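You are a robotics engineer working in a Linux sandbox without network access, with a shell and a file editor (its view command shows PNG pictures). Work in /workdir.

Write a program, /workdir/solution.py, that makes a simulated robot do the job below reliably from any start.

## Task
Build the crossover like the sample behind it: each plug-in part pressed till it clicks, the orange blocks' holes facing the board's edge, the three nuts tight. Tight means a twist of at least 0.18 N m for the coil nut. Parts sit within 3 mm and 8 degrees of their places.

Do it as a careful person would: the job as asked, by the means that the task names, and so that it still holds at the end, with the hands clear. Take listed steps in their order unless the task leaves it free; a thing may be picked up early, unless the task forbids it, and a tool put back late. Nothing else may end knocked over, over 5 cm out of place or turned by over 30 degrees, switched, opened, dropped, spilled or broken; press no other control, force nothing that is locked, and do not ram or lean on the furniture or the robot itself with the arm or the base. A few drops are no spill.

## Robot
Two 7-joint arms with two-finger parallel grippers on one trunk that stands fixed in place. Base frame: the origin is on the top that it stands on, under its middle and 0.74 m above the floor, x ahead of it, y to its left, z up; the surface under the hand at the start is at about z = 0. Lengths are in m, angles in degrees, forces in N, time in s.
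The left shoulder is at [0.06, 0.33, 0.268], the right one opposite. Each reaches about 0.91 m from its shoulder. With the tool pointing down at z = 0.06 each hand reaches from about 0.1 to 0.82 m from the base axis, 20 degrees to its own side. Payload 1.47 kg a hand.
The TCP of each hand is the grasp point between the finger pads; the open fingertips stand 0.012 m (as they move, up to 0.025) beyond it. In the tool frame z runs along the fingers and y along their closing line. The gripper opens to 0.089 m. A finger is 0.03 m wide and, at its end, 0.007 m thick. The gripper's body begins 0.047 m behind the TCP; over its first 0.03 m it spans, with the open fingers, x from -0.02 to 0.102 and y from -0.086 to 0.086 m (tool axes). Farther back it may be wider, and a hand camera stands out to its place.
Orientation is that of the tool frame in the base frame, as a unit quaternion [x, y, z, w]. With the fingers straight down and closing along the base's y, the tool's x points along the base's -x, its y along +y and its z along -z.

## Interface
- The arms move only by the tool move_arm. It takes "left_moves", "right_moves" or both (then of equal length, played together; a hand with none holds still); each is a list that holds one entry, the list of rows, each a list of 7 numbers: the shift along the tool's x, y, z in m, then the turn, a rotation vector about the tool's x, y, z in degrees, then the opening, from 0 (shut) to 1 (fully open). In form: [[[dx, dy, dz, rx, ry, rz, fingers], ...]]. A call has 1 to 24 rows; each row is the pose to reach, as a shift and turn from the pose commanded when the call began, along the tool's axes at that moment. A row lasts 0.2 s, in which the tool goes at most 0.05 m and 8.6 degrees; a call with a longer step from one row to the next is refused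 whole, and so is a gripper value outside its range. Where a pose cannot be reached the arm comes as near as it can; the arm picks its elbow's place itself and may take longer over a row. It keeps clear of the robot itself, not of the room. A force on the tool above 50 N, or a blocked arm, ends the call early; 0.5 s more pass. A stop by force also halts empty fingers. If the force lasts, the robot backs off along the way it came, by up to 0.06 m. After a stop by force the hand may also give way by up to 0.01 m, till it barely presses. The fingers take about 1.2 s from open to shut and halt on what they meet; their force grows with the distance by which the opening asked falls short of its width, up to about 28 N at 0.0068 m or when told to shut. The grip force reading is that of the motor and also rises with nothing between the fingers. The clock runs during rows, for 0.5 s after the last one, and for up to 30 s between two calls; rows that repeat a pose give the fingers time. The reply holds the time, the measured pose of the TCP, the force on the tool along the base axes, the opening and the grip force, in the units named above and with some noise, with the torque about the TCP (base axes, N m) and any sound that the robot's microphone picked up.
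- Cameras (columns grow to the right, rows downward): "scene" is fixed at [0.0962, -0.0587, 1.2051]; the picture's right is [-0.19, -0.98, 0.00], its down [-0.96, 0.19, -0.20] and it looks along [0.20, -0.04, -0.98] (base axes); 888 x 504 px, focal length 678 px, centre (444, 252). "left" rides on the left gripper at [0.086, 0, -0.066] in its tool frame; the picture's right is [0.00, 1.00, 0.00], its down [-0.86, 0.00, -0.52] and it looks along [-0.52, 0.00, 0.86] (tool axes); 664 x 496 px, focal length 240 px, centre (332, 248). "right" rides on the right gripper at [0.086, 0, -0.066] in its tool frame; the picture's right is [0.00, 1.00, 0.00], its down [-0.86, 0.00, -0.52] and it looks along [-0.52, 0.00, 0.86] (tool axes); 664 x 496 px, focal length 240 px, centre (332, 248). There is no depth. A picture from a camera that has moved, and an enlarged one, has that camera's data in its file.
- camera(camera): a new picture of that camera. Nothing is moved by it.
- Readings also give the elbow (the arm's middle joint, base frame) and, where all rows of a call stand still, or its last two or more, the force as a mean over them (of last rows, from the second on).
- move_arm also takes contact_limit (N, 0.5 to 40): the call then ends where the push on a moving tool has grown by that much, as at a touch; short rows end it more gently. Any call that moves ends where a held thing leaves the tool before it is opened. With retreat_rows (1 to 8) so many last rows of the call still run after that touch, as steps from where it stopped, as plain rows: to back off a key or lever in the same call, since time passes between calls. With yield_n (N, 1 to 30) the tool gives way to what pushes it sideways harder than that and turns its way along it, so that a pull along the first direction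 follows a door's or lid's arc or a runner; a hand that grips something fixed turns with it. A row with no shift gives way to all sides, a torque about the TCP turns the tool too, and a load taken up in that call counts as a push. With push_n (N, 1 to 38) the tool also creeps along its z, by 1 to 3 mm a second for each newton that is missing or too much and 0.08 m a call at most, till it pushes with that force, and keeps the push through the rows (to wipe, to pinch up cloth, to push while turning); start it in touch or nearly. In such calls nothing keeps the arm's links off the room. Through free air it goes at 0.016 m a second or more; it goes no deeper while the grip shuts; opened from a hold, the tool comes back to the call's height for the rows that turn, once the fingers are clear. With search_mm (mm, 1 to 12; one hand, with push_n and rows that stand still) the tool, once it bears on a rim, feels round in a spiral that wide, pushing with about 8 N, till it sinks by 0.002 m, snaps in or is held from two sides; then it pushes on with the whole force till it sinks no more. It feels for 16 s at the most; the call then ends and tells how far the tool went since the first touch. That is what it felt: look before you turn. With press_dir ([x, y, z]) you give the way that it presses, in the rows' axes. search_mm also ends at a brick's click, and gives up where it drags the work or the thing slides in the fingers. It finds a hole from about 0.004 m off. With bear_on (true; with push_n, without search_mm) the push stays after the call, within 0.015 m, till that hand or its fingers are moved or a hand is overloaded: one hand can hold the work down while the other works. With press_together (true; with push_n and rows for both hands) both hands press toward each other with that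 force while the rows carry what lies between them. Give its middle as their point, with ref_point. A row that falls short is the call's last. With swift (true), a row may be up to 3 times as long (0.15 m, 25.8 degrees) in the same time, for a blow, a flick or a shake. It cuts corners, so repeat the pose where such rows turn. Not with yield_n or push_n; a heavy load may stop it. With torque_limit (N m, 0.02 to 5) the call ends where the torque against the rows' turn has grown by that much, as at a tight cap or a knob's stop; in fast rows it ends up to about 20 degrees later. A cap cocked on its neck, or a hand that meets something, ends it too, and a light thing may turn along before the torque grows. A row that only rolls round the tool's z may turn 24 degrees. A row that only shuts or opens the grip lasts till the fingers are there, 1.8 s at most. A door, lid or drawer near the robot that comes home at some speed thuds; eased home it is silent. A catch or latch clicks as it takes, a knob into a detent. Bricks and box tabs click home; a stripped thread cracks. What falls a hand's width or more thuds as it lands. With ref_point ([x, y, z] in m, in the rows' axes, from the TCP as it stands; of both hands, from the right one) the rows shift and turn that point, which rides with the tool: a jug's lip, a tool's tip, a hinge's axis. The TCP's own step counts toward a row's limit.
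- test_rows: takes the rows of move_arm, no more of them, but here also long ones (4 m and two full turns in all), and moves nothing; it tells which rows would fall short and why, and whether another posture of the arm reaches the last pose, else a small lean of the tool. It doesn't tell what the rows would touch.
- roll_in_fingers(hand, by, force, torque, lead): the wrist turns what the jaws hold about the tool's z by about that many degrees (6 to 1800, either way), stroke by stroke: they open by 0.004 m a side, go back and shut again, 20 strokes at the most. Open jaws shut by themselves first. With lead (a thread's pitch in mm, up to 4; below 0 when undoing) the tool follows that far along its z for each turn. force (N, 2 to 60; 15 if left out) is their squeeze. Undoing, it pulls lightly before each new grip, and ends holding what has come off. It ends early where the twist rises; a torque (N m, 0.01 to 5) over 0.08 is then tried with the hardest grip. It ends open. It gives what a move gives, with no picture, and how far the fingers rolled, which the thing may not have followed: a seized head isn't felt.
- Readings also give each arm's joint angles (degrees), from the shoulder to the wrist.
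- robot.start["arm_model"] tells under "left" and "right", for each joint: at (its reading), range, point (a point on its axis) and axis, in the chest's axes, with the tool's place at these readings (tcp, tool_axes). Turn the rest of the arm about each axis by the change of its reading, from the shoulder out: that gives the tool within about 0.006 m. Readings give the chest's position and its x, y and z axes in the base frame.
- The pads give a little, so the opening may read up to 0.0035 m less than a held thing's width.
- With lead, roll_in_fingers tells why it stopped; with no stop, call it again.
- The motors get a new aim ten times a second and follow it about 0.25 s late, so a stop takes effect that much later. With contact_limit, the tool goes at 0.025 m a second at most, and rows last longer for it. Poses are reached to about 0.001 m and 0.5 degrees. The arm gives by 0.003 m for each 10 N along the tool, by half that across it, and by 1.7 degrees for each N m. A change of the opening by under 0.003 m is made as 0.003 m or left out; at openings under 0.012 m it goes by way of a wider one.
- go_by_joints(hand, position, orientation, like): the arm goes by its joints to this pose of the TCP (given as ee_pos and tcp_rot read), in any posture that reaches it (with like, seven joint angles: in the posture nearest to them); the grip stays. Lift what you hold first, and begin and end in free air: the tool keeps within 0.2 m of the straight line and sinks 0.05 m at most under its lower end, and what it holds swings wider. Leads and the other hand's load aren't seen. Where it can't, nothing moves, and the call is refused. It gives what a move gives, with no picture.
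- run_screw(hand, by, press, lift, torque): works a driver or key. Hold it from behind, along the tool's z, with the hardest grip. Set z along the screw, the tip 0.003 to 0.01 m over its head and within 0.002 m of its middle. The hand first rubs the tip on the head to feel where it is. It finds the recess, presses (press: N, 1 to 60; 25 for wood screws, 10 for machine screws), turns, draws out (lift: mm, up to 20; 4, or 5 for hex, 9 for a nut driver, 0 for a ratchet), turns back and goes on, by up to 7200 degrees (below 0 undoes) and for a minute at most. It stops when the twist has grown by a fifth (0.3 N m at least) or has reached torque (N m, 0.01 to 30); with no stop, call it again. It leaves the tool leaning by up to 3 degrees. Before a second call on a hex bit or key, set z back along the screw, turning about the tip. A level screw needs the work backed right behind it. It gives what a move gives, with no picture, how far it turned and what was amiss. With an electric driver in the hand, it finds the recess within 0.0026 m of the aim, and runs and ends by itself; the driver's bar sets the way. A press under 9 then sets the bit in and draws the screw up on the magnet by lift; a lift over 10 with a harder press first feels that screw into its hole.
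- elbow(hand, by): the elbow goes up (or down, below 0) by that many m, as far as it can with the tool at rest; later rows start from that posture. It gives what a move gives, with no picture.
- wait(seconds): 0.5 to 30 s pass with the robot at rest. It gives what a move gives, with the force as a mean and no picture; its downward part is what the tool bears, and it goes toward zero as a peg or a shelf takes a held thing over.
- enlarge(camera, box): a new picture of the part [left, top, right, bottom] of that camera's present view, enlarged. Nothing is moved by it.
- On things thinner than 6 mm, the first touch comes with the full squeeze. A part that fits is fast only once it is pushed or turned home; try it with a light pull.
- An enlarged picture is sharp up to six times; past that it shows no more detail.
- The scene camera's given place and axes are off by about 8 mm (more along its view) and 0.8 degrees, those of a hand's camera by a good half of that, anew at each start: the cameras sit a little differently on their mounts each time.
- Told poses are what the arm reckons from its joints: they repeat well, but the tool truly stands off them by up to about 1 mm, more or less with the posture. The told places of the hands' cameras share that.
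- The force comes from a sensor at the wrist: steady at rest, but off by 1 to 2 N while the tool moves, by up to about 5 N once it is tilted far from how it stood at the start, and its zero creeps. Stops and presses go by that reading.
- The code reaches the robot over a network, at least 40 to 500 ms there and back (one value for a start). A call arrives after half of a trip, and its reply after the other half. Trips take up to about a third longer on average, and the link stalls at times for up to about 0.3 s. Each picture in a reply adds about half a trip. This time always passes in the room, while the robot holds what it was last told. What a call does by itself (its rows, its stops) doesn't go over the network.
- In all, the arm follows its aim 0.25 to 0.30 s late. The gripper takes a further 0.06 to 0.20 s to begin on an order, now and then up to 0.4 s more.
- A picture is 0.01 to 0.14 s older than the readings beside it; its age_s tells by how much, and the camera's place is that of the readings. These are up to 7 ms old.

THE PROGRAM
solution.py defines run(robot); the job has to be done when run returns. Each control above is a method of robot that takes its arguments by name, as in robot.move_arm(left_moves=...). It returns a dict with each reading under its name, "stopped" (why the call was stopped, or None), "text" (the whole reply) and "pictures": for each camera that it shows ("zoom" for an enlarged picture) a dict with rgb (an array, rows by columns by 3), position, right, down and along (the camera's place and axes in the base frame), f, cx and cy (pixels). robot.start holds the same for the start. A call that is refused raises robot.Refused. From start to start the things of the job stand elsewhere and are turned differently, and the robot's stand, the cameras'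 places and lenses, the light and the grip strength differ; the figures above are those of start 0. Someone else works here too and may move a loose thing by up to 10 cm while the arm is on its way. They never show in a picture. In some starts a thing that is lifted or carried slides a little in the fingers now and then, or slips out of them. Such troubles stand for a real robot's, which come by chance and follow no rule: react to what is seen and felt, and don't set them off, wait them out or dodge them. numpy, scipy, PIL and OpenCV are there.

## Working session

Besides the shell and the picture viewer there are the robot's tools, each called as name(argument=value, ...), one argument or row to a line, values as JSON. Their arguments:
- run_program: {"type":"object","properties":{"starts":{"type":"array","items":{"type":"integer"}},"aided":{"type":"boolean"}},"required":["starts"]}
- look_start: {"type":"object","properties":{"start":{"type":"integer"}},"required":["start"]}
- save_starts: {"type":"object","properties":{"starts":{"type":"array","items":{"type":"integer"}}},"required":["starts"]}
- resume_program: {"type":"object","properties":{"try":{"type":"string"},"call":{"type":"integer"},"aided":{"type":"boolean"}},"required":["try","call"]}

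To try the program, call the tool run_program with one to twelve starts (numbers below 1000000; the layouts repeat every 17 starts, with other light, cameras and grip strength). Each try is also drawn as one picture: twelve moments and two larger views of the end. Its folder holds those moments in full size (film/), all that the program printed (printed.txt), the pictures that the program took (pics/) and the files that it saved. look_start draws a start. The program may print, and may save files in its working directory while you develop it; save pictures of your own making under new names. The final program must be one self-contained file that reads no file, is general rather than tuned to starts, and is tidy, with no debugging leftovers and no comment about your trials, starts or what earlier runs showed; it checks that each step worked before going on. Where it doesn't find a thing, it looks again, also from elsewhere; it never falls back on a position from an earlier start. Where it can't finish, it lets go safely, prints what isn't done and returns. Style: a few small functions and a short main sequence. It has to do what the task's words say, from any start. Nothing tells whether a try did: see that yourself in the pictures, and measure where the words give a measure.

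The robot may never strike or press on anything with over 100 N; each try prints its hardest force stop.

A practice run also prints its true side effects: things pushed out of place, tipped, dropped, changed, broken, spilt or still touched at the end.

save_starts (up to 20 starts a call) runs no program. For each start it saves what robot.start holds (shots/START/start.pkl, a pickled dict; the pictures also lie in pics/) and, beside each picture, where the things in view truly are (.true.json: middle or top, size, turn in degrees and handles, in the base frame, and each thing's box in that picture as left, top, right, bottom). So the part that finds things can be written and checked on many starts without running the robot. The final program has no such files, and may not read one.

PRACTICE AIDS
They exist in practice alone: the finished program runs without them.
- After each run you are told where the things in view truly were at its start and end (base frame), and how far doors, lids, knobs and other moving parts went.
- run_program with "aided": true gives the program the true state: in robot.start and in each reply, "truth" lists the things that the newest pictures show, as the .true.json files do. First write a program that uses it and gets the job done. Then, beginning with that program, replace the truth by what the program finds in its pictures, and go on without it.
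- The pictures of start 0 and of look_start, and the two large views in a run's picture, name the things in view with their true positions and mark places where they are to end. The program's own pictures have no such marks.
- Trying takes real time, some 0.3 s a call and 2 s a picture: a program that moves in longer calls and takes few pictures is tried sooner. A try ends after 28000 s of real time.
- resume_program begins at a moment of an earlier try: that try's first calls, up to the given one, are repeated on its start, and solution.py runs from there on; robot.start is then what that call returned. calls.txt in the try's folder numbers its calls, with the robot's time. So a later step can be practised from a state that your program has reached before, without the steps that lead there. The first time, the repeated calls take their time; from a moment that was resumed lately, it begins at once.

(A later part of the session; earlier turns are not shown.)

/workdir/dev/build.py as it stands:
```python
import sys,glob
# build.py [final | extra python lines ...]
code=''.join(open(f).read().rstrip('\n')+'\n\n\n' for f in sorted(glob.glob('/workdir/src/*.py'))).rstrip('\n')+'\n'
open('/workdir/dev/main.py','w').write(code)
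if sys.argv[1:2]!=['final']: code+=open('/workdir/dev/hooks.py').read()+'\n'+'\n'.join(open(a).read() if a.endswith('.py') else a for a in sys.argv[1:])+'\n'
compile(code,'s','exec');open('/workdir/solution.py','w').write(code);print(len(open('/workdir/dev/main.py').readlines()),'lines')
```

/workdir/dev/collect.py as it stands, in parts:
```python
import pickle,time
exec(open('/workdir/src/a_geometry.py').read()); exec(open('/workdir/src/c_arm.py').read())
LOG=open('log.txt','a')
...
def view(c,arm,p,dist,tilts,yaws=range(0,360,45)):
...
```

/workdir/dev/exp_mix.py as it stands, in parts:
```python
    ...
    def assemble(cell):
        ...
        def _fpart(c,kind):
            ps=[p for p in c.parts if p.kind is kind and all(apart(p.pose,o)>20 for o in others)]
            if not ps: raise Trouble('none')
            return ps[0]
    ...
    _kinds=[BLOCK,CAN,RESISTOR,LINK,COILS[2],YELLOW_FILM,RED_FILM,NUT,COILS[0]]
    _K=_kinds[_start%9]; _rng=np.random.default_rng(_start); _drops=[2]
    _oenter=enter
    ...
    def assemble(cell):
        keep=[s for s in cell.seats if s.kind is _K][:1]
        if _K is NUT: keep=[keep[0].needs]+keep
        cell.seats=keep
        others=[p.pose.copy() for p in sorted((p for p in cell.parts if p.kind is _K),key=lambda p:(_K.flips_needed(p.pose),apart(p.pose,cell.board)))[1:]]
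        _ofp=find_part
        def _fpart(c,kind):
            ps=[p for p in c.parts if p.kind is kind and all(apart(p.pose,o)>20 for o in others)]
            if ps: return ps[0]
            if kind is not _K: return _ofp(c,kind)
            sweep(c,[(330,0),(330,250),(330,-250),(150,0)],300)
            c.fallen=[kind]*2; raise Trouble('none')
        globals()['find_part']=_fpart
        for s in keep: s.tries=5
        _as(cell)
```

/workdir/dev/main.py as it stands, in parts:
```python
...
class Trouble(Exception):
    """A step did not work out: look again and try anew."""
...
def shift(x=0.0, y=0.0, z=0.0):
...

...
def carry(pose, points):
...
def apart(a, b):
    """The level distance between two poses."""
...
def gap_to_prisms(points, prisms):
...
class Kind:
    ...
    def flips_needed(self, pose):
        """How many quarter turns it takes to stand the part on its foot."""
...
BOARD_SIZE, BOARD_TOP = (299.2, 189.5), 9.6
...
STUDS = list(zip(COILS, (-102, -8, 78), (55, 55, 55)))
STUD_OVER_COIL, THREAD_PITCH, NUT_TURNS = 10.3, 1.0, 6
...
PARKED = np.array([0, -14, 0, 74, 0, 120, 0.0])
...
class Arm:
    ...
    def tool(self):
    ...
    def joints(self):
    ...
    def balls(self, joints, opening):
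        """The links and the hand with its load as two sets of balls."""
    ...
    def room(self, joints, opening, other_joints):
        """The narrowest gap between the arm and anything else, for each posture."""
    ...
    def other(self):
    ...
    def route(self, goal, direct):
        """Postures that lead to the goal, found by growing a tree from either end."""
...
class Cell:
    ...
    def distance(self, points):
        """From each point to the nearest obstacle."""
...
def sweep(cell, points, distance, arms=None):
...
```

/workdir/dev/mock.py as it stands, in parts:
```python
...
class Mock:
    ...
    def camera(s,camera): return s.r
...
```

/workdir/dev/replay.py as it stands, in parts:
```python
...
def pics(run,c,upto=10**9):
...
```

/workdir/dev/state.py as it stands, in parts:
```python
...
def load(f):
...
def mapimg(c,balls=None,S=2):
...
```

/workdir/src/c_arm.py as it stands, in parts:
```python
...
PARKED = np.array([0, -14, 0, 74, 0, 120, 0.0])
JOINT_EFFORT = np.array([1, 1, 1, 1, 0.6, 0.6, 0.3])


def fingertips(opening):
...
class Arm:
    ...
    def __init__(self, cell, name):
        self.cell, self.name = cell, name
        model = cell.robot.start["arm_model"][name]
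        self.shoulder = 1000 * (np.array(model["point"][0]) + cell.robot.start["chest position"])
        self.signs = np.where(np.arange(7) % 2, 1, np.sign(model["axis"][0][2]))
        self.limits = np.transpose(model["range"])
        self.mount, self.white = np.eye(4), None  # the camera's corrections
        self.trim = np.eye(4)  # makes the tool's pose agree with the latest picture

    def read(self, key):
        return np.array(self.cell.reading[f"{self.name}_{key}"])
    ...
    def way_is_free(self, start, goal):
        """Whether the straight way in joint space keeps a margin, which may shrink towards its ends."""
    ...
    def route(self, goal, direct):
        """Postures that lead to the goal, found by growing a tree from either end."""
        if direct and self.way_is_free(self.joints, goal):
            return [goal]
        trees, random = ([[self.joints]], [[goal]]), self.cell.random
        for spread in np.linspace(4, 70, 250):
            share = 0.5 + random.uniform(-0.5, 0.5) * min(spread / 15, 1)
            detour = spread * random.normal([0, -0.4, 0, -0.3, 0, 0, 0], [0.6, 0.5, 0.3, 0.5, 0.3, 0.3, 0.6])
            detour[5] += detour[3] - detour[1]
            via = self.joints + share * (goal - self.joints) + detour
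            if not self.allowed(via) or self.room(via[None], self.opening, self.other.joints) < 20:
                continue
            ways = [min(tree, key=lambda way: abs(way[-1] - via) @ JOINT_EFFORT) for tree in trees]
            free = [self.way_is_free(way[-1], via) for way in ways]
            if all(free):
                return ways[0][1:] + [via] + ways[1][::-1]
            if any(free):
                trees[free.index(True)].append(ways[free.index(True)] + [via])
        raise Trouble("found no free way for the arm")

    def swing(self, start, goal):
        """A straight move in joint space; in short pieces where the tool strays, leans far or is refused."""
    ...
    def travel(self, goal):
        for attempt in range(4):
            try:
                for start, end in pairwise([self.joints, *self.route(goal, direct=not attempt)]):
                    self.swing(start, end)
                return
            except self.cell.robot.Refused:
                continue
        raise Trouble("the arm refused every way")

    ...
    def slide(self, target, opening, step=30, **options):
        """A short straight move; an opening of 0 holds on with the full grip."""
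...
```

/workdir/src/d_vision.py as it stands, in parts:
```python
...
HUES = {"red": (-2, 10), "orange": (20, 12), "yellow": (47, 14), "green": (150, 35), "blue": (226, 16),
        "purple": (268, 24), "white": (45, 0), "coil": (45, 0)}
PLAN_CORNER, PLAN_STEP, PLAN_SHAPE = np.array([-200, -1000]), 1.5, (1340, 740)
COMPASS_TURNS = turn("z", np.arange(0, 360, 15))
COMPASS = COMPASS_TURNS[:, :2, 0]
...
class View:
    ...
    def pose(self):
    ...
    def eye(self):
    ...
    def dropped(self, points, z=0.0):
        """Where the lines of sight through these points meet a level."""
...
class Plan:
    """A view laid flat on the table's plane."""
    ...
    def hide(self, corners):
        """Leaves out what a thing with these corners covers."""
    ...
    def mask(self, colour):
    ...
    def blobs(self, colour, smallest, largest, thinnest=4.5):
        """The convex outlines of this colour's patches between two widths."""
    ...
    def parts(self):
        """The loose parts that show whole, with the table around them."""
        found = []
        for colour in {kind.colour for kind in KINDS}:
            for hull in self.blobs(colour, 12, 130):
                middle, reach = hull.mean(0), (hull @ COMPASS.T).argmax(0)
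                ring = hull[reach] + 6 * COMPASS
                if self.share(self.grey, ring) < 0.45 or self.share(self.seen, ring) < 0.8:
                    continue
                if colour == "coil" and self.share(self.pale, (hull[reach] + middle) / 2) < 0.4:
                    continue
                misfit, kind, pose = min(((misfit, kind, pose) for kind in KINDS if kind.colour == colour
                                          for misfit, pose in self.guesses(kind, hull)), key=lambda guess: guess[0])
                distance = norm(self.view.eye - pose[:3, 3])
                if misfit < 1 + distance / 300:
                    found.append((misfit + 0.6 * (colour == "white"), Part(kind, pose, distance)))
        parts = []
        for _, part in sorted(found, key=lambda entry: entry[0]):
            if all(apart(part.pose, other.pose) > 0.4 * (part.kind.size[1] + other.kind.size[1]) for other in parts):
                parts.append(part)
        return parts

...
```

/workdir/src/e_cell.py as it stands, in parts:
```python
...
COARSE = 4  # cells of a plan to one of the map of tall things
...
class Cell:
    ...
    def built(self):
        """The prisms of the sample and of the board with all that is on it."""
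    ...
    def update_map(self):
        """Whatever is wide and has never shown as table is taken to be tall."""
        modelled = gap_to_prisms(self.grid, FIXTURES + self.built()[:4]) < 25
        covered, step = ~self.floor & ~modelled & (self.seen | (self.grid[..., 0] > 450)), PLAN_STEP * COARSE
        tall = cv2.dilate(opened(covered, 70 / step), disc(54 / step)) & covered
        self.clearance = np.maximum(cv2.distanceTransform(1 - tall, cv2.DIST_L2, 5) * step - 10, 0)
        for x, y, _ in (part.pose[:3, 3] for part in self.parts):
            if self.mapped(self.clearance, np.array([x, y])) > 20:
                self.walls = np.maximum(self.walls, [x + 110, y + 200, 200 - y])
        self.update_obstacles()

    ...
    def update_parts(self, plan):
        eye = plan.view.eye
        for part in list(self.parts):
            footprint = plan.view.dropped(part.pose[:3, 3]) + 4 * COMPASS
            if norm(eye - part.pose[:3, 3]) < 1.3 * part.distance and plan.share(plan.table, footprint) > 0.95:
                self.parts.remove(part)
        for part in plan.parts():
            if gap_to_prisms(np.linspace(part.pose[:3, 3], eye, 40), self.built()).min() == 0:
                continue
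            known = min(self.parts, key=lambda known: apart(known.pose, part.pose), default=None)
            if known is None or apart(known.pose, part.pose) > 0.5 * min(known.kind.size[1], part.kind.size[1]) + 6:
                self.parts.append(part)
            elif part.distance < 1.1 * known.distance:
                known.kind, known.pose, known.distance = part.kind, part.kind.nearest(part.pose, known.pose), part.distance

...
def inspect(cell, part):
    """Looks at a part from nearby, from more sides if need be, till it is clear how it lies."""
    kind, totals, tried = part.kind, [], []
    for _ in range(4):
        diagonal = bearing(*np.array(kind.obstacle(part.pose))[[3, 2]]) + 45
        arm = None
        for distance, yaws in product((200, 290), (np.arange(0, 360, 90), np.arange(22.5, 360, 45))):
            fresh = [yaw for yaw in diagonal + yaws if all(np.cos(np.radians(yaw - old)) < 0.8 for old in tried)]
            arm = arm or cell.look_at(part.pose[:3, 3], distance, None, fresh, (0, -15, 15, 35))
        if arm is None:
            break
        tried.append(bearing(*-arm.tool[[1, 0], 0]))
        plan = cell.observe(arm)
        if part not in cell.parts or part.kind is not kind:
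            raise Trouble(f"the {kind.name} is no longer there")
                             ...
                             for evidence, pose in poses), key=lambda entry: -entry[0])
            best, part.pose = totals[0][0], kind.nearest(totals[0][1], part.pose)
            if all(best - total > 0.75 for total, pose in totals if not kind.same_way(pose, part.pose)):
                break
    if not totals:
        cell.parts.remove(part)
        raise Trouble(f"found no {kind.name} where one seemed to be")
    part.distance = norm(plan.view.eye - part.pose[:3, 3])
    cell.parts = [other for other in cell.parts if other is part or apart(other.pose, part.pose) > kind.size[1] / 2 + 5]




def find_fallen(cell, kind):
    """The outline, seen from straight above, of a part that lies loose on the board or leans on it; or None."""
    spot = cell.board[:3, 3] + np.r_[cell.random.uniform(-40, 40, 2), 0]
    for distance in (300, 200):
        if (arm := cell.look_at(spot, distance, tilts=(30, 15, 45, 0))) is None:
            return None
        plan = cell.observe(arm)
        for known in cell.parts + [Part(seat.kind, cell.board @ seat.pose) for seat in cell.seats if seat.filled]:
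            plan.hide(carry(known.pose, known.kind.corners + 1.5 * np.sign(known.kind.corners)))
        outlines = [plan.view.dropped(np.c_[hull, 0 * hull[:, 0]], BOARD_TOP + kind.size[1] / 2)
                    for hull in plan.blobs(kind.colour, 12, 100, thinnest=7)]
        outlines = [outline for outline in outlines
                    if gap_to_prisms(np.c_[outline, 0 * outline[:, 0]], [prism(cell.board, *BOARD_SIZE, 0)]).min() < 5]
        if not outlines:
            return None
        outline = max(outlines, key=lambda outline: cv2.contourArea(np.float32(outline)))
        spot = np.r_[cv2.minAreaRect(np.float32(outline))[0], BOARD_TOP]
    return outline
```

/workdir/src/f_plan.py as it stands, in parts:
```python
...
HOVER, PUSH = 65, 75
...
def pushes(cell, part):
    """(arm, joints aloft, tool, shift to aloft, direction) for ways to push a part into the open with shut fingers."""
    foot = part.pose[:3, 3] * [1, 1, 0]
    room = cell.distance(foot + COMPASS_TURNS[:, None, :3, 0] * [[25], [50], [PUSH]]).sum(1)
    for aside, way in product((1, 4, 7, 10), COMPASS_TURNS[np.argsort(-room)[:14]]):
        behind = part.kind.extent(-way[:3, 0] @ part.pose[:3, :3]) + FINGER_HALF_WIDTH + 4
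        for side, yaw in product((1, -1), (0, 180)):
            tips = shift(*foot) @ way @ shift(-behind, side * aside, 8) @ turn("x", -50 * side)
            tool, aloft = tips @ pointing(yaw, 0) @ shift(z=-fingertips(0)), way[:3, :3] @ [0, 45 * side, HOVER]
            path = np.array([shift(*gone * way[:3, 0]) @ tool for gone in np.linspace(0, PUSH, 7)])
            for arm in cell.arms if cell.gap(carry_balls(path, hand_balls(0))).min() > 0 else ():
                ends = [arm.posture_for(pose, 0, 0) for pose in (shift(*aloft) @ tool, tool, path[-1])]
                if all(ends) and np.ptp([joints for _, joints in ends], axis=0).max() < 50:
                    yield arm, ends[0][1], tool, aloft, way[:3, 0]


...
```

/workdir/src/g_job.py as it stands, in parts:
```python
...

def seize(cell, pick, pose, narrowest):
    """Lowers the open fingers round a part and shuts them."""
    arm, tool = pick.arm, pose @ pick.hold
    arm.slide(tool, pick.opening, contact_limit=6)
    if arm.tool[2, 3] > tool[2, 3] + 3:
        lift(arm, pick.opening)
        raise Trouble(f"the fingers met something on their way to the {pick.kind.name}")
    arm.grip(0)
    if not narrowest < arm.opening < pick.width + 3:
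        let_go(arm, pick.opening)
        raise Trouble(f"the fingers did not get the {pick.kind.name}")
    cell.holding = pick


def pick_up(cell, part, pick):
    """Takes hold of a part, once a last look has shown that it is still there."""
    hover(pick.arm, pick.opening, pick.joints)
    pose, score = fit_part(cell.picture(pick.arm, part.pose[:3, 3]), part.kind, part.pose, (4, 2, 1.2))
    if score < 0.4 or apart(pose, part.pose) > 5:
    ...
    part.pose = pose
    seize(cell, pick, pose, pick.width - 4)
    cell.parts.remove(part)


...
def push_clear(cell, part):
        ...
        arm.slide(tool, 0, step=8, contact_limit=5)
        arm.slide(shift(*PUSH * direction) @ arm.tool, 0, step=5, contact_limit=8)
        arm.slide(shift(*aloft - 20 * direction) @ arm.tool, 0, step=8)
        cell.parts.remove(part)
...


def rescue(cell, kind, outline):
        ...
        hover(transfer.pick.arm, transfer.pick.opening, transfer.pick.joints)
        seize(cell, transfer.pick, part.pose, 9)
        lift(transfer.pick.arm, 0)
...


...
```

View /workdir/runs/027_start14/film.png

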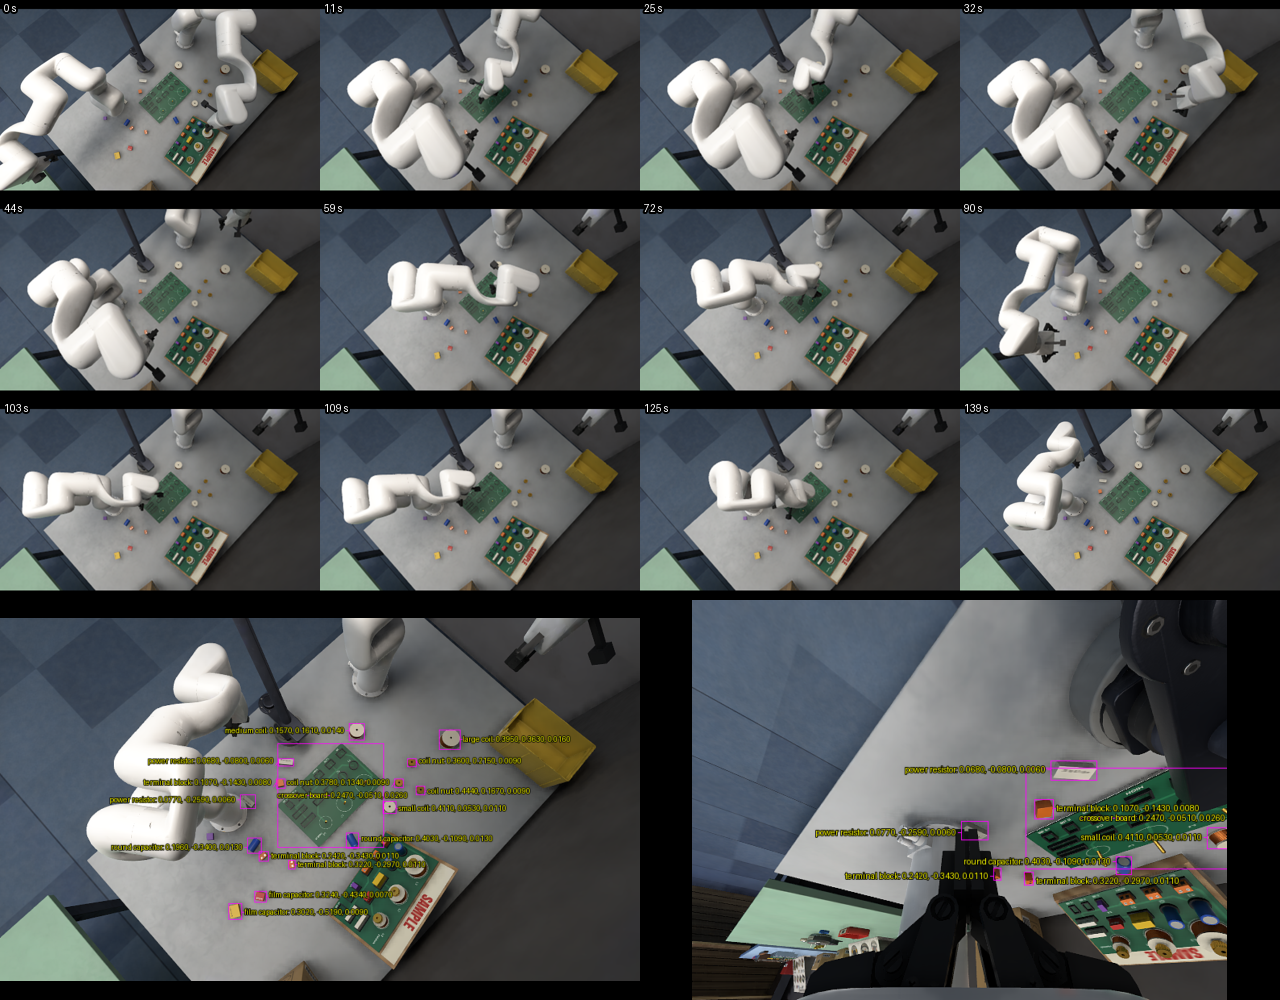

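```bash
cd /workdir && sed -n 72,92p runs/027_start14/calls.txt | cut -c1-260; ls runs/027_start14/pics | tail -16 | tr '\n' ' '; ls runs/027_start14/film
```

```text
72 109.4 s camera
73 110.9 s wait
74 111.0 s enlarge
75 115.0 s move_arm
76 117.5 s go_by_joints
77 121.3 s move_arm
78 122.3 s move_arm
79 125.3 s move_arm
80 127.5 s go_by_joints
81 128.5 s go_by_joints
82 129.7 s go_by_joints
83 131.3 s go_by_joints
84 132.6 s go_by_joints
85 134.7 s go_by_joints
86 135.9 s go_by_joints
87 137.9 s go_by_joints
88 139.0 s wait
89 139.1 s camera
071_right.json 071_right.png 074_right.json 074_right.png 078_right.json 078_right.png 082_right.json 082_right.png 084_zoom.json 084_zoom.png 088_right.json 088_right.png 090_zoom.json 090_zoom.png 108_right.json 108_right.png 00_0s.png
01_11s.png
02_25s.png
03_32s.png
04_44s.png
05_59s.png
06_72s.png
07_90s.png
08_103s.png
09_109s.png
10_125s.png
11_139s.png
```

```bash
cd /workdir && python dev/tile.py view/a.png 2 1 runs/027_start14/pics/082_right.png runs/027_start14/pics/084_zoom.png runs/027_start14/pics/088_right.png runs/027_start14/pics/090_zoom.png
```

```text
(no output)
```

View /workdir/view/a.png

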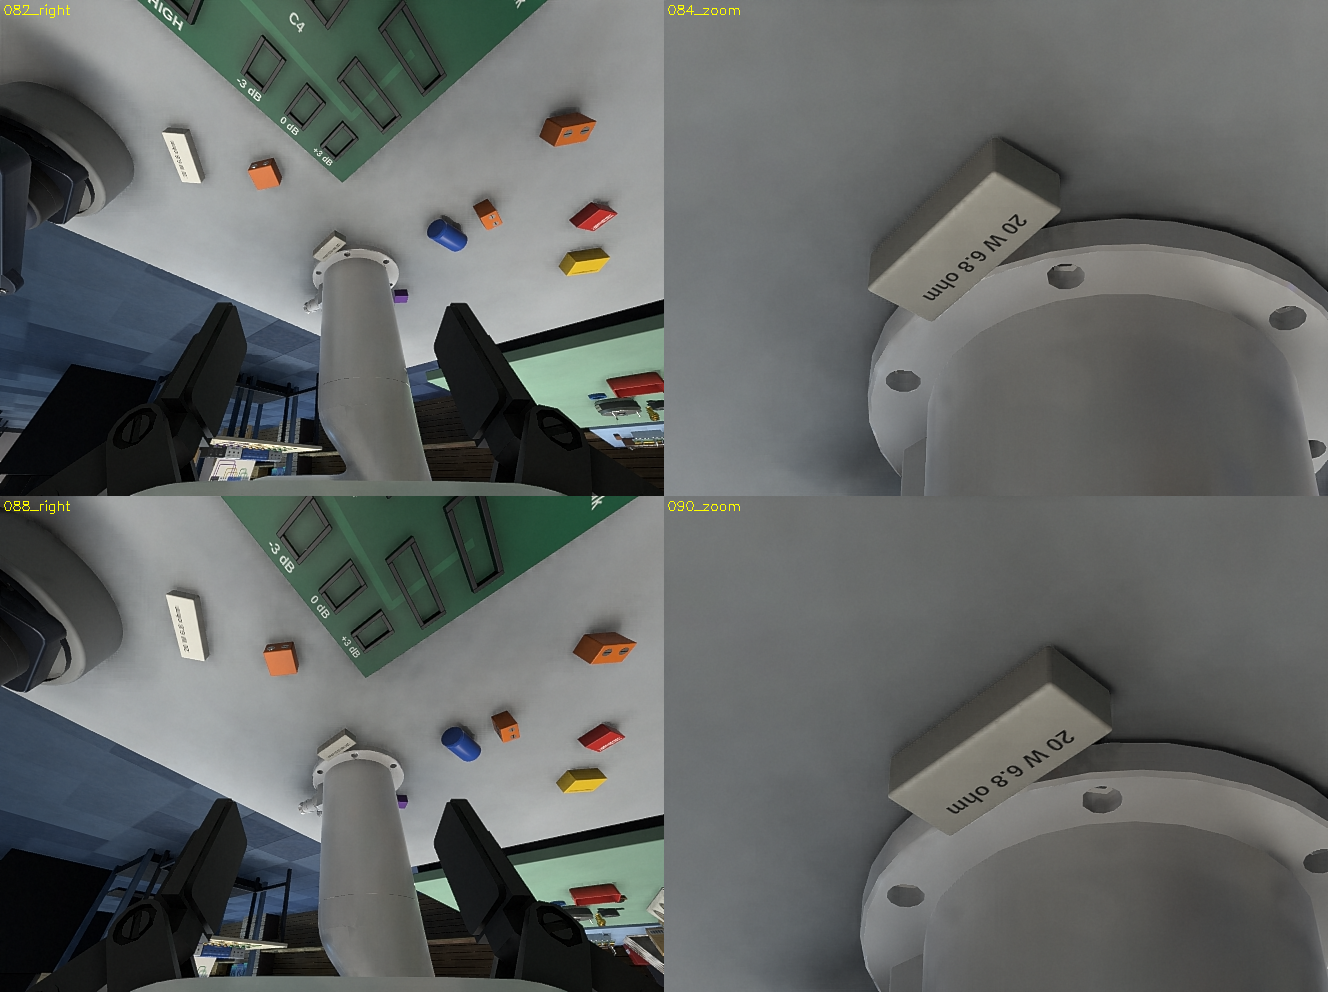

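```bash
cd /workdir && cat > solution.py <<'EOF'
import numpy as np
from scipy.spatial.transform import Rotation
def run(robot):
    r=robot.wait(seconds=0.5)
    print(r['right_ee_pos'],r['right_joint angles'],r['right_contact_force'])
    R=Rotation.from_quat(r['right_tcp_rot']).as_matrix();print(R.round(2))
    d=R.T@np.array([-0.866,0.5,0])*0.002
    for k in range(10):
        r=robot.move_arm(right_moves=[[[*d,0,0,0,0],[*d,0,0,0,0],[*d,0,0,0,0]]])
        t=[(x['centre'],x['yaw']) for x in r.get('truth',[]) if 'resistor' in x['name']][:1]
        print(r['right_ee_pos'],r['right_contact_force'],r['right_torque'],r['stopped'],t)
        if np.linalg.norm(r['right_contact_force'])>15: break
    robot.camera(camera='right')
EOF
```

```text
(no output)
```

resume_program(
  try="027_start14",
  call=77,
  aided=true,
)

```text
start 14: the program ran to its end; ended at 135 s after 12 calls; force stops 0; side effects: none; picture: runs/028_start14/film.png
truly, at the start (base frame, m): crossover board middle [0.247, -0.051, 0.026], turned -89.0 degrees; large coil middle [0.395, 0.363, 0.016], turned -160.0 degrees; medium coil middle [0.157, 0.161, 0.014], turned 45.0 degrees; small coil middle [0.411, 0.053, 0.011], turned 54.0 degrees; coil nut middle [0.378, 0.134, 0.009], turned -158.0 degrees; coil nut middle [0.36, 0.215, 0.009], turned -70.0 degrees; coil nut middle [0.444, 0.167, 0.009], turned -83.0 degrees; round capacitor middle [0.403, -0.109, 0.013], turned -16.0 degrees; round capacitor middle [0.196, -0.34, 0.013], turned 102.0 degrees; film capacitor middle [0.302, -0.519, 0.009], turned -30.0 degrees; film capacitor middle [0.324, -0.434, 0.007], turned 32.0 degrees; power resistor middle [0.077, -0.259, 0.006], turned 7.0 degrees; power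 resistor middle [0.068, -0.08, 0.006], turned -140.0 degrees; terminal block middle [0.107, -0.143, 0.008], turned 148.0 degrees; terminal block middle [0.242, -0.343, 0.011], turned -94.0 degrees; terminal block middle [0.322, -0.297, 0.011], turned -33.0 degrees
truly, at the end (base frame, m): crossover board middle [0.247, -0.051, 0.026], turned -89.0 degrees; large coil middle [0.395, 0.363, 0.016], turned -160.0 degrees; medium coil middle [0.157, 0.161, 0.014], turned 45.0 degrees; small coil middle [0.411, 0.053, 0.011], turned 54.0 degrees; coil nut middle [0.378, 0.134, 0.009], turned -158.0 degrees; coil nut middle [0.36, 0.215, 0.009], turned -70.0 degrees; coil nut middle [0.444, 0.167, 0.009], turned -83.0 degrees; round capacitor middle [0.403, -0.109, 0.013], turned -16.0 degrees; round capacitor middle [0.196, -0.34, 0.013], turned 102.0 degrees; film capacitor middle [0.302, -0.519, 0.009], turned -30.0 degrees; film capacitor middle [0.324, -0.434, 0.007], turned 32.0 degrees; power resistor middle [0.065, -0.254, 0.006], turned 14.0 degrees; terminal block middle [0.242, -0.343, 0.011], turned -94.0 degrees; terminal block middle [0.322, -0.297, 0.011], turned -33.0 degrees; level link middle [0.078, -0.421, 0.007], turned -40.0 degrees
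[0.129, -0.2603, 0.0239] [37.2, 5.5, 16.6, 160.9, -6.4, 63.9, 90.0] [0.4, 0.5, 0.1]
[[ 0.87 -0.32 -0.38]
 [-0.5  -0.56 -0.66]
 [-0.    0.77 -0.64]]
[0.1277, -0.259, 0.0239] [0.2, 0.7, 0.7] [-0.05, 0.0, -0.02] None [([0.077, -0.259, 0.006], 7.0)]
[0.1254, -0.2585, 0.0241] [0.0, 0.2, 0.4] [-0.02, 0.02, -0.04] None [([0.077, -0.259, 0.006], 7.0)]
[0.1241, -0.2568, 0.0239] [0.2, 0.7, 0.7] [-0.01, 0.0, -0.01] None [([0.077, -0.259, 0.006], 7.0)]
[0.1217, -0.2564, 0.0239] [0.0, 0.4, 0.6] [-0.01, 0.0, -0.02] None [([0.075, -0.258, 0.006], 8.0)]
[0.1203, -0.255, 0.024] [0.3, 0.6, 0.5] [-0.04, 0.01, -0.03] None [([0.073, -0.257, 0.006], 9.0)]
[0.1189, -0.2536, 0.024] [0.2, 0.2, 0.3] [-0.02, 0.03, -0.04] None [([0.071, -0.257, 0.006], 10.0)]
[0.1168, -0.2529, 0.024] [0.4, 0.1, 0.2] [-0.02, 0.03, -0.06] None [([0.07, -0.256, 0.006], 11.0)]
[0.1153, -0.2518, 0.0239] [0.4, -0.1, -0.1] [-0.01, 0.06, -0.1] None [([0.068, -0.255, 0.006], 12.0)]
[0.113, -0.251, 0.0239] [0.3, 0.6, 0.0] [-0.06, 0.03, -0.03] None [([0.066, -0.254, 0.006], 14.0)]
[0.1124, -0.2502, 0.0239] [0.2, 0.4, -0.1] [-0.06, 0.03, -0.04] None [([0.065, -0.254, 0.006], 14.0)]
```

```bash
cd /workdir && cat dev/state.py dev/replay.py dev/mock.py; python dev/tile.py view/a.png 2 1 runs/027_start27/pics/113_left.png runs/027_start27/pics/120_left.png $(ls runs/027_start22/pics/*.png | tail -16 | head -1) $(ls runs/027_start22/pics/*.png | tail -6 | head -1)
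```

```text
import sys,time,pickle,glob;sys.path.insert(0,'/workdir/dev')
from mock import *
exec(open('/workdir/dev/main.py').read());np.set_printoptions(precision=1,suppress=True,linewidth=200)
def load(f):
    d=pickle.load(open(f,'rb'));m=Mock(int(f.split('start')[1].split('/')[0])%17);m.start['arm_model']=d['model'];c=Cell(m);m.r=c.reading=dict(d['reading'],stopped=None,text='')
    c.floor,c.seen,c.sample,c.board,c.walls=[d[k] for k in('floor','seen','sample','board','walls')];K={k.name:k for k in KINDS}
    c.parts=[Part(K[n],*r) for n,*r in d['parts']];c.seats=make_seats(max(d['slot'],key=d['slot'].count))
    for s,(s.filled,s.done,s.tries) in zip(c.seats,d['seats']): pass
    for a,(a.mount,a.white) in zip(c.arms,d['arms']): pass
    c.active=c.arms[d['active']=='right'];c.update_map();return m,c
def mapimg(c,balls=None,S=2):
    a=np.zeros((*c.seen.shape,3),np.uint8);a[c.seen]=(60,60,120);a[c.floor]=(170,170,170);a[c.clearance==0]//=2;a[c.clearance==0,2]=255
    a[gap_to_prisms(c.grid,c.prisms)==0]=(0,150,0)
    a=cv2.resize(a,None,fx=S,fy=S,interpolation=cv2.INTER_NEAREST)
    for b in [] if balls is None else balls: cv2.circle(a,tuple(np.int32((Plan.cells(b[:2])/COARSE+.5)*S)),int(b[3]/6*S),(255,0,0),1)
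    return cv2.flip(cv2.transpose(a),-1)
if __name__=='__main__':
    ims=[]
    for f in sys.argv[1:]:
        m,c=load(f);ims.append(mapimg(c))
    cv2.imwrite('view/a.png',np.vstack(ims))
from state import *
import json
from PIL import Image
def pics(run,c,upto=10**9):
    for f in sorted(glob.glob(run+'/pics/*.json'),key=lambda f:int(f.split('/')[-1].split('_')[0])):
        n,cam=f.split('/')[-1][:-5].split('_',1)
        if cam not in('left','right') or not 0<int(n)<=upto: continue
        j=json.load(open(f));j['rgb']=np.array(Image.open(f[:-4]+'png').convert('RGB'))
        v=View(c.arms[cam=='right'],j);v.n=int(n)
        tool=v.told@inv(CAMERA_MOUNT);v.balls=np.r_[carry_balls(tool,hand_balls(60)),FIXED_BALLS]
        yield v
import pickle,json,numpy as np,sys
sys.path.insert(0,'/workdir/dev')
from kin import Kin
from scipy.spatial.transform import Rotation as Rot
def truth(s):
    T={}
    for c in ['scene','left','right']:
        for t in json.load(open(f'/workdir/shots/{s}/pics/000_{c}.true.json'))['things']: T[(t['name'],tuple(t['centre']))]=t
    return list(T.values())
class Mock:
    class Refused(Exception): pass
    def __init__(s,k):
        s.start=pickle.load(open(f'/workdir/shots/{k}/start.pkl','rb'));s.start['truth']=truth(k);s.r=dict(s.start,stopped=None,text='');s.n=0;s.deg=0
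    def go_by_joints(s,hand,position,orientation,like):
        s.n+=1;s.deg+=abs(np.array(like)-s.r[hand+'_joint angles']).max()
        s.r=dict(s.r);s.r.update({hand+'_ee_pos':position,hand+'_tcp_rot':orientation,hand+'_joint angles':like});return s.r
    def camera(s,camera): return s.r
    def enlarge(s,camera,box): return {'pictures':{'zoom':None}}
```

View /workdir/view/a.png

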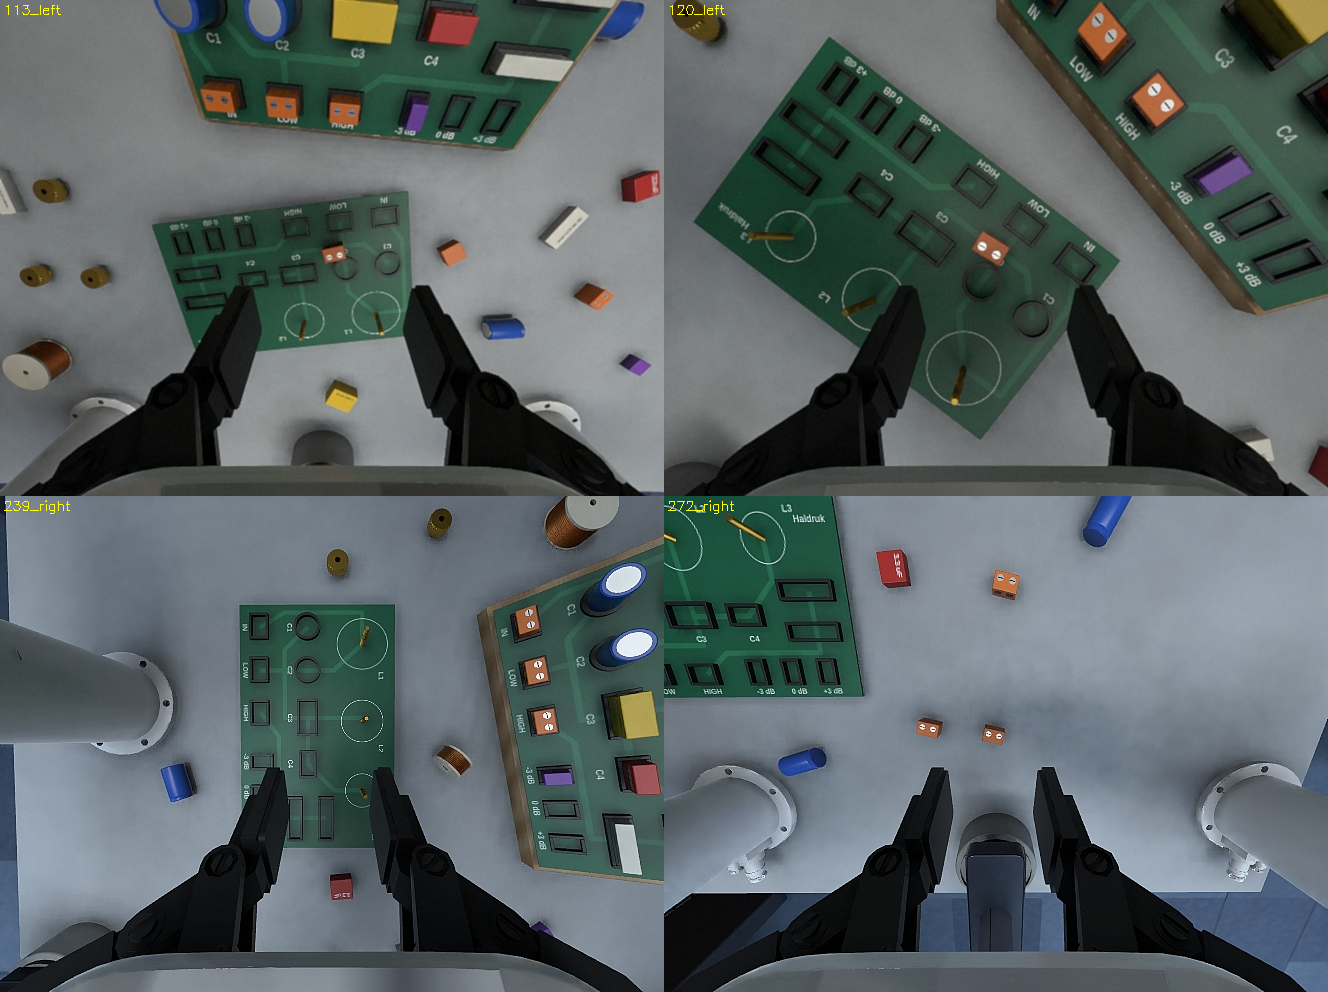

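```bash
cd /workdir && cat > dev/t35.py <<'EOF'
from state import *
m,c=load('runs/027_start14/s0089.pkl');a=c.arms[1]
print(a.joints,a.tool[:3,3],a.tool[:3,2],a.opening)
L,H=a.balls(a.joints[None],a.opening)
print('room',a.room(a.joints[None],a.opening,a.other.joints))
mv=np.concatenate([L[0,4:],H[0]]);d=c.distance(mv)-mv[:,3];print(mv[d.argmin()],d.min(), (gap_to_prisms(mv,c.prisms)-mv[:,3]).min())
cv2.imwrite('view/a.png',mapimg(c,mv,3))
for k in range(3):
    try: print(len(a.route(PARKED,True)))
    except Trouble as t: print(t)
EOF
python dev/t35.py; grep -h "touch" runs/026*/log.txt | grep -E "move_arm \w+ (5|6) " | sed -E 's/.*move_arm \w+ ([0-9]+) \[ *[-0-9.]+ +[-0-9.]+ +([-0-9.]+) *\].*row ([0-9]+).*/\1 \2 \3/' | awk '{z=int($2/10)*10; c[$1" "z]++} END{for(k in c) print k, c[k]}' | sort -n
```

```text
[119.  -32.4   7.1 154.8   1.2  72.2 -10.8] [ -69.4 -141.4  166.3] [ 0.2 -0.2 -1. ] 0.0
room [-8.]
[ -99.9 -134.7  262.9   40. ] -8.0 36.70362442991936
7
found no free way for the arm
found no free way for the arm
5 20 13
5 30 9
```

View /workdir/view/a.png

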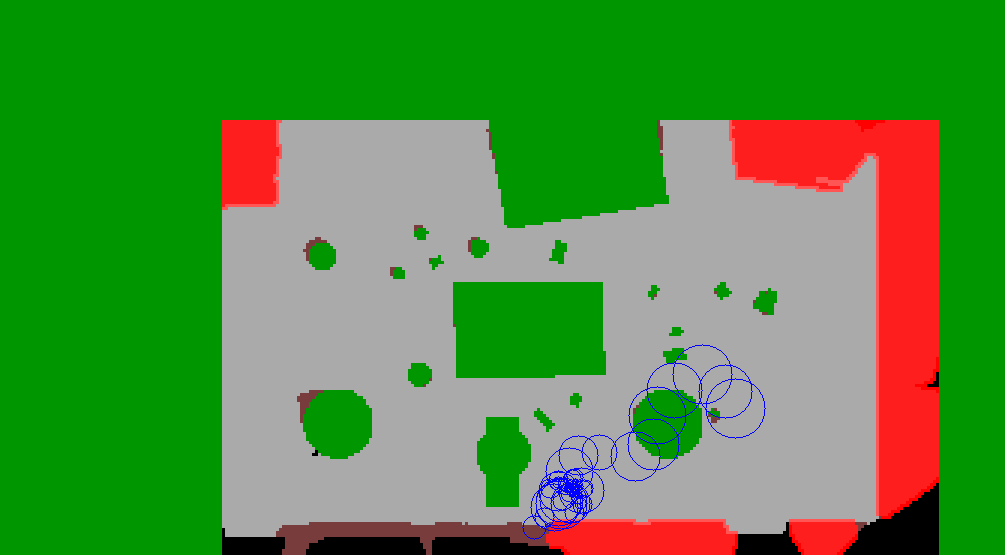

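```bash
cd /workdir && cp -r src bak/src027 && python - <<'EOF'
import re
def sub(f,a,b):
    s=open(f).read(); assert s.count(a)==1,(f,a,s.count(a)); open(f,'w').write(s.replace(a,b))
sub('src/c_arm.py','''        for spread in np.linspace(4, 70, 250):
            share = 0.5 + random.uniform(-0.5, 0.5) * min(spread / 15, 1)
            detour = spread * random.normal([0, -0.4, 0, -0.3, 0, 0, 0], [0.6, 0.5, 0.3, 0.5, 0.3, 0.3, 0.6])
            detour[5] += detour[3] - detour[1]
            via = self.joints + share * (goal - self.joints) + detour
''','''        for count, spread in enumerate(np.linspace(4, 70, 250).tolist() + [20] * 250):
            share = 0.5 + random.uniform(-0.5, 0.5) * min(spread / 15, 1)
            detour = spread * random.normal([0, -0.4, 0, -0.3, 0, 0, 0], [0.6, 0.5, 0.3, 0.5, 0.3, 0.3, 0.6])
            detour[5] += detour[3] - detour[1]
            via = self.joints + share * (goal - self.joints) + detour
            if count >= 250:  # a narrow place: feel on from where one of the trees has got to
                tree = trees[count % 2]
                via += (tree[random.integers(len(tree))][-1] - via + detour) * random.uniform(0.8, 1)
''')
EOF
cat > dev/t35.py <<'EOF'
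from state import *
m,c=load('runs/027_start14/s0089.pkl');a=c.arms[1]
for k in range(8):
    t0=time.time()
    try: print(len(a.route(PARKED,True)),end=' ')
    except Trouble as t: print('X',end=' ')
    print('%.1f'%(time.time()-t0))
EOF
python dev/build.py; python dev/t35.py
```

```text
1536 lines
7 0.9
8 2.5
9 1.7
8 1.9
8 1.3
10 2.1
10 0.6
10 1.6
```

```bash
cd /workdir && cat > dev/ed.py <<'EOF'
def sub(f,a,b):
    f='/workdir/src/'+f if '/' not in f else f
    s=open(f).read(); assert s.count(a)==1,(f,a,s.count(a)); open(f,'w').write(s.replace(a,b))
EOF
cd dev && python - <<'EOF'
from ed import sub
sub('c_arm.py','''        for count, spread in enumerate(np.linspace(4, 70, 250).tolist() + [20] * 250):
            share = 0.5 + random.uniform(-0.5, 0.5) * min(spread / 15, 1)
            detour = spread * random.normal([0, -0.4, 0, -0.3, 0, 0, 0], [0.6, 0.5, 0.3, 0.5, 0.3, 0.3, 0.6])
            detour[5] += detour[3] - detour[1]
            via = self.joints + share * (goal - self.joints) + detour
            if count >= 250:  # a narrow place: feel on from where one of the trees has got to
                tree = trees[count % 2]
                via += (tree[random.integers(len(tree))][-1] - via + detour) * random.uniform(0.8, 1)
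''','''        for count in range(500):
            spread = 4 + count / 4
            via = self.joints + (0.5 + random.uniform(-0.5, 0.5) * min(spread / 15, 1)) * (goal - self.joints)
            if count > 250:  # a narrow place: feel on from where one of the trees has got to
                spread, via = 35, random.choice([way[-1] for way in trees[count % 2]])
            via += spread * random.normal([0, -0.4, 0, -0.3, 0, 0, 0], [0.6, 0.5, 0.3, 0.5, 0.3, 0.3, 0.6]) @ LEVEL_HAND
''')
sub('c_arm.py','''JOINT_EFFORT = np.array([1, 1, 1, 1, 0.6, 0.6, 0.3])
''','''JOINT_EFFORT = np.array([1, 1, 1, 1, 0.6, 0.6, 0.3])
LEVEL_HAND = np.eye(7) + np.outer([0, -1, 0, 1, 0, 0, 0], np.eye(7)[5])  # the wrist makes up for shoulder and elbow
''')
sub('e_cell.py','''        covered, step = ~self.floor & ~modelled & (self.seen | (self.grid[..., 0] > 450)), PLAN_STEP * COARSE
''','''        ahead, step = self.grid[..., 0], PLAN_STEP * COARSE
        covered = ~self.floor & ~modelled & (self.seen & (ahead > 0) | (ahead > 450))
''')
sub('e_cell.py','''            if gap_to_prisms(np.linspace(part.pose[:3, 3], eye, 40), self.built()).min() == 0:
''','''            if gap_to_prisms(np.linspace(part.pose[:3, 3] * [1, 1, 0], eye, 40), self.built()).min() == 0:
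''')
sub('e_cell.py','''    cell.parts = [other for other in cell.parts if other is part or apart(other.pose, part.pose) > kind.size[1] / 2 + 5]




''','''    cell.parts = [other for other in cell.parts if other is part or apart(other.pose, part.pose) > kind.size[1] / 2 + 5]


''')
sub('e_cell.py','''        outlines = [plan.view.dropped(np.c_[hull, 0 * hull[:, 0]], BOARD_TOP + kind.size[1] / 2)
                    for hull in plan.blobs(kind.colour, 12, 100, thinnest=7)]
''','''        for coil_kind, x, y in STUDS * (kind.colour in ("orange", "yellow")):
            heights = (0, coil_kind.size[2] + STUD_OVER_COIL)
            plan.hide(carry(cell.board @ shift(x, y), list(product((-4, 4), (-4, 4), heights))))
        outlines = [plan.view.dropped(np.c_[hull, 0 * hull[:, 0]], BOARD_TOP + kind.size[1] / 2)
                    for hull in plan.blobs(kind.colour, 12, 100, thinnest=3 if HUES[kind.colour][1] else 7)]
''')
sub('d_vision.py','''                if colour == "coil" and self.share(self.pale, (hull[reach] + middle) / 2) < 0.4:
                    continue
''','''                inner = (hull[reach] + middle) / 2
                if colour == "coil" and self.share(self.pale, inner) < 0.4 and self.share(self.mask("orange"), inner) < 0.4:
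                    continue
''')
sub('g_job.py','''def seize(cell, pick, pose, narrowest):
''','''def seize(cell, pick, pose, leeway):
''')
sub('g_job.py','''    if not narrowest < arm.opening < pick.width + 3:
''','''    if not max(pick.width - leeway, 9) < arm.opening < pick.width + leeway:
''')
sub('g_job.py','seize(cell, pick, pose, pick.width - 4)','seize(cell, pick, pose, 3.8)')
sub('g_job.py','seize(cell, transfer.pick, part.pose, 9)','seize(cell, transfer.pick, part.pose, 25)')
sub('g_job.py','''        arm.slide(shift(*PUSH * direction) @ arm.tool, 0, step=5, contact_limit=8)
''','''        for _ in range(4):
            if not arm.slide(shift(*PUSH * direction) @ tool, 0, step=5, contact_limit=10)["stopped"]:
                break
''')
sub('f_plan.py','''    room = cell.distance(foot + COMPASS_TURNS[:, None, :3, 0] * [[25], [50], [PUSH]]).sum(1)
''','''    room = cell.distance(foot + COMPASS_TURNS[:, None, :3, 0] * [[25], [50], [PUSH]]).sum(1)
    room += 40 * COMPASS @ (cell.board[:2, 3] - foot[:2]) / apart(cell.board, part.pose) + cell.random.normal(0, 15, 24)
''')
EOF
cd .. && python dev/build.py; python dev/t35.py; cat > dev/t36.py <<'EOF'
from replay import *
m,c=load(sorted(glob.glob('runs/027_start22/s0*.pkl'))[-1])
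for v in pics('runs/027_start22',c):
    if v.n>200:
        print(v.n,[(p.kind.name,p.pose[:3,3].round().tolist(),round(p.distance)) for p in Plan(v).parts() if norm(p.pose[:2,3]-[461,258])<40])
EOF
python dev/t36.py
```

```text
1541 lines
10 0.9
11 2.1
12 2.3
X 3.8
15 2.2
8 1.9
7 1.3
18 2.8
203 []
206 []
220 [('small coil', [461.0, 259.0, 19.0], 277)]
223 []
226 [('small coil', [462.0, 260.0, 19.0], 427)]
230 [('small coil', [463.0, 259.0, 19.0], 305)]
233 []
236 []
239 [('small coil', [462.0, 260.0, 19.0], 323)]
242 []
246 []
249 [('small coil', [461.0, 259.0, 19.0], 281)]
252 []
255 []
259 [('small coil', [462.0, 260.0, 19.0], 322)]
262 []
265 [('small coil', [462.0, 259.0, 19.0], 280)]
268 []
272 []
275 [('small coil', [462.0, 260.0, 19.0], 347)]
278 []
281 [('small coil', [462.0, 260.0, 19.0], 305)]
284 []
288 []
```

```bash
cd /workdir/dev && python - <<'EOF'
from ed import sub
sub('c_arm.py','''        trees, random = ([[self.joints]], [[goal]]), self.cell.random
''','''        trees, random = ([[self.joints]], [[goal]]), self.cell.random
        for via in reversed(self.trail):
            if self.way_is_free(trees[0][-1][-1], via):
                trees[0].append(trees[0][-1] + [via])
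''')
sub('c_arm.py','''                for start, end in pairwise([self.joints, *self.route(goal, direct=not attempt)]):
                    self.swing(start, end)
''','''                way = [self.joints, *self.route(goal, direct=not attempt)]
                self.trail = way[1:-1]
                for start, end in pairwise(way):
                    self.swing(start, end)
''')
sub('c_arm.py','''        self.trim = np.eye(4)  # makes the tool's pose agree with the latest picture
''','''        self.trim = np.eye(4)  # makes the tool's pose agree with the latest picture
        self.trail = []  # the detour by which it came here
''')
EOF
cd .. && sed -i 's/^    def assemble(cell):\n        keep/XX/' dev/exp_mix.py && python - <<'EOF'
s=open('/workdir/dev/exp_mix.py').read()
s=s.replace("others=[p.pose.copy() for p in sorted((p for p in cell.parts if p.kind is _K),key=lambda p:(_K.flips_needed(p.pose),apart(p.pose,cell.board)))[1:]]",
"ks=sorted((p for p in cell.parts if p.kind is _K),key=lambda p:(p.distance>400,_K.flips_needed(p.pose),apart(p.pose,cell.board)));others=[p.pose.copy() for p in ks[1:] if apart(p.pose,ks[0].pose)>30]")
s=s.replace("if not ps: raise Trouble('none')","if not ps: sweep(c,[(150,-250),(150,0)],300); raise Trouble('none')")
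s=s.replace("_drops=[2]","_drops=[3]").replace("s.tries=5","s.tries=3")
open('/workdir/dev/exp_mix.py','w').write(s)
EOF
python dev/build.py dev/exp_mix.py; python - <<'EOF'
k=['BLOCK','CAN','RES','LINK','scoil','YEL','RED','NUT','lcoil']
for s in (14,31,46,18,27,22,23,40,28,38,39,43): print(s,s%17,k[s%9],end='; ')
EOF
```

```text
1547 lines
14 14 YEL; 31 14 scoil; 46 12 CAN; 18 1 BLOCK; 27 10 BLOCK; 22 5 scoil; 23 6 YEL; 40 6 scoil; 28 11 CAN; 38 4 RES; 39 5 LINK; 43 9 NUT; 
```

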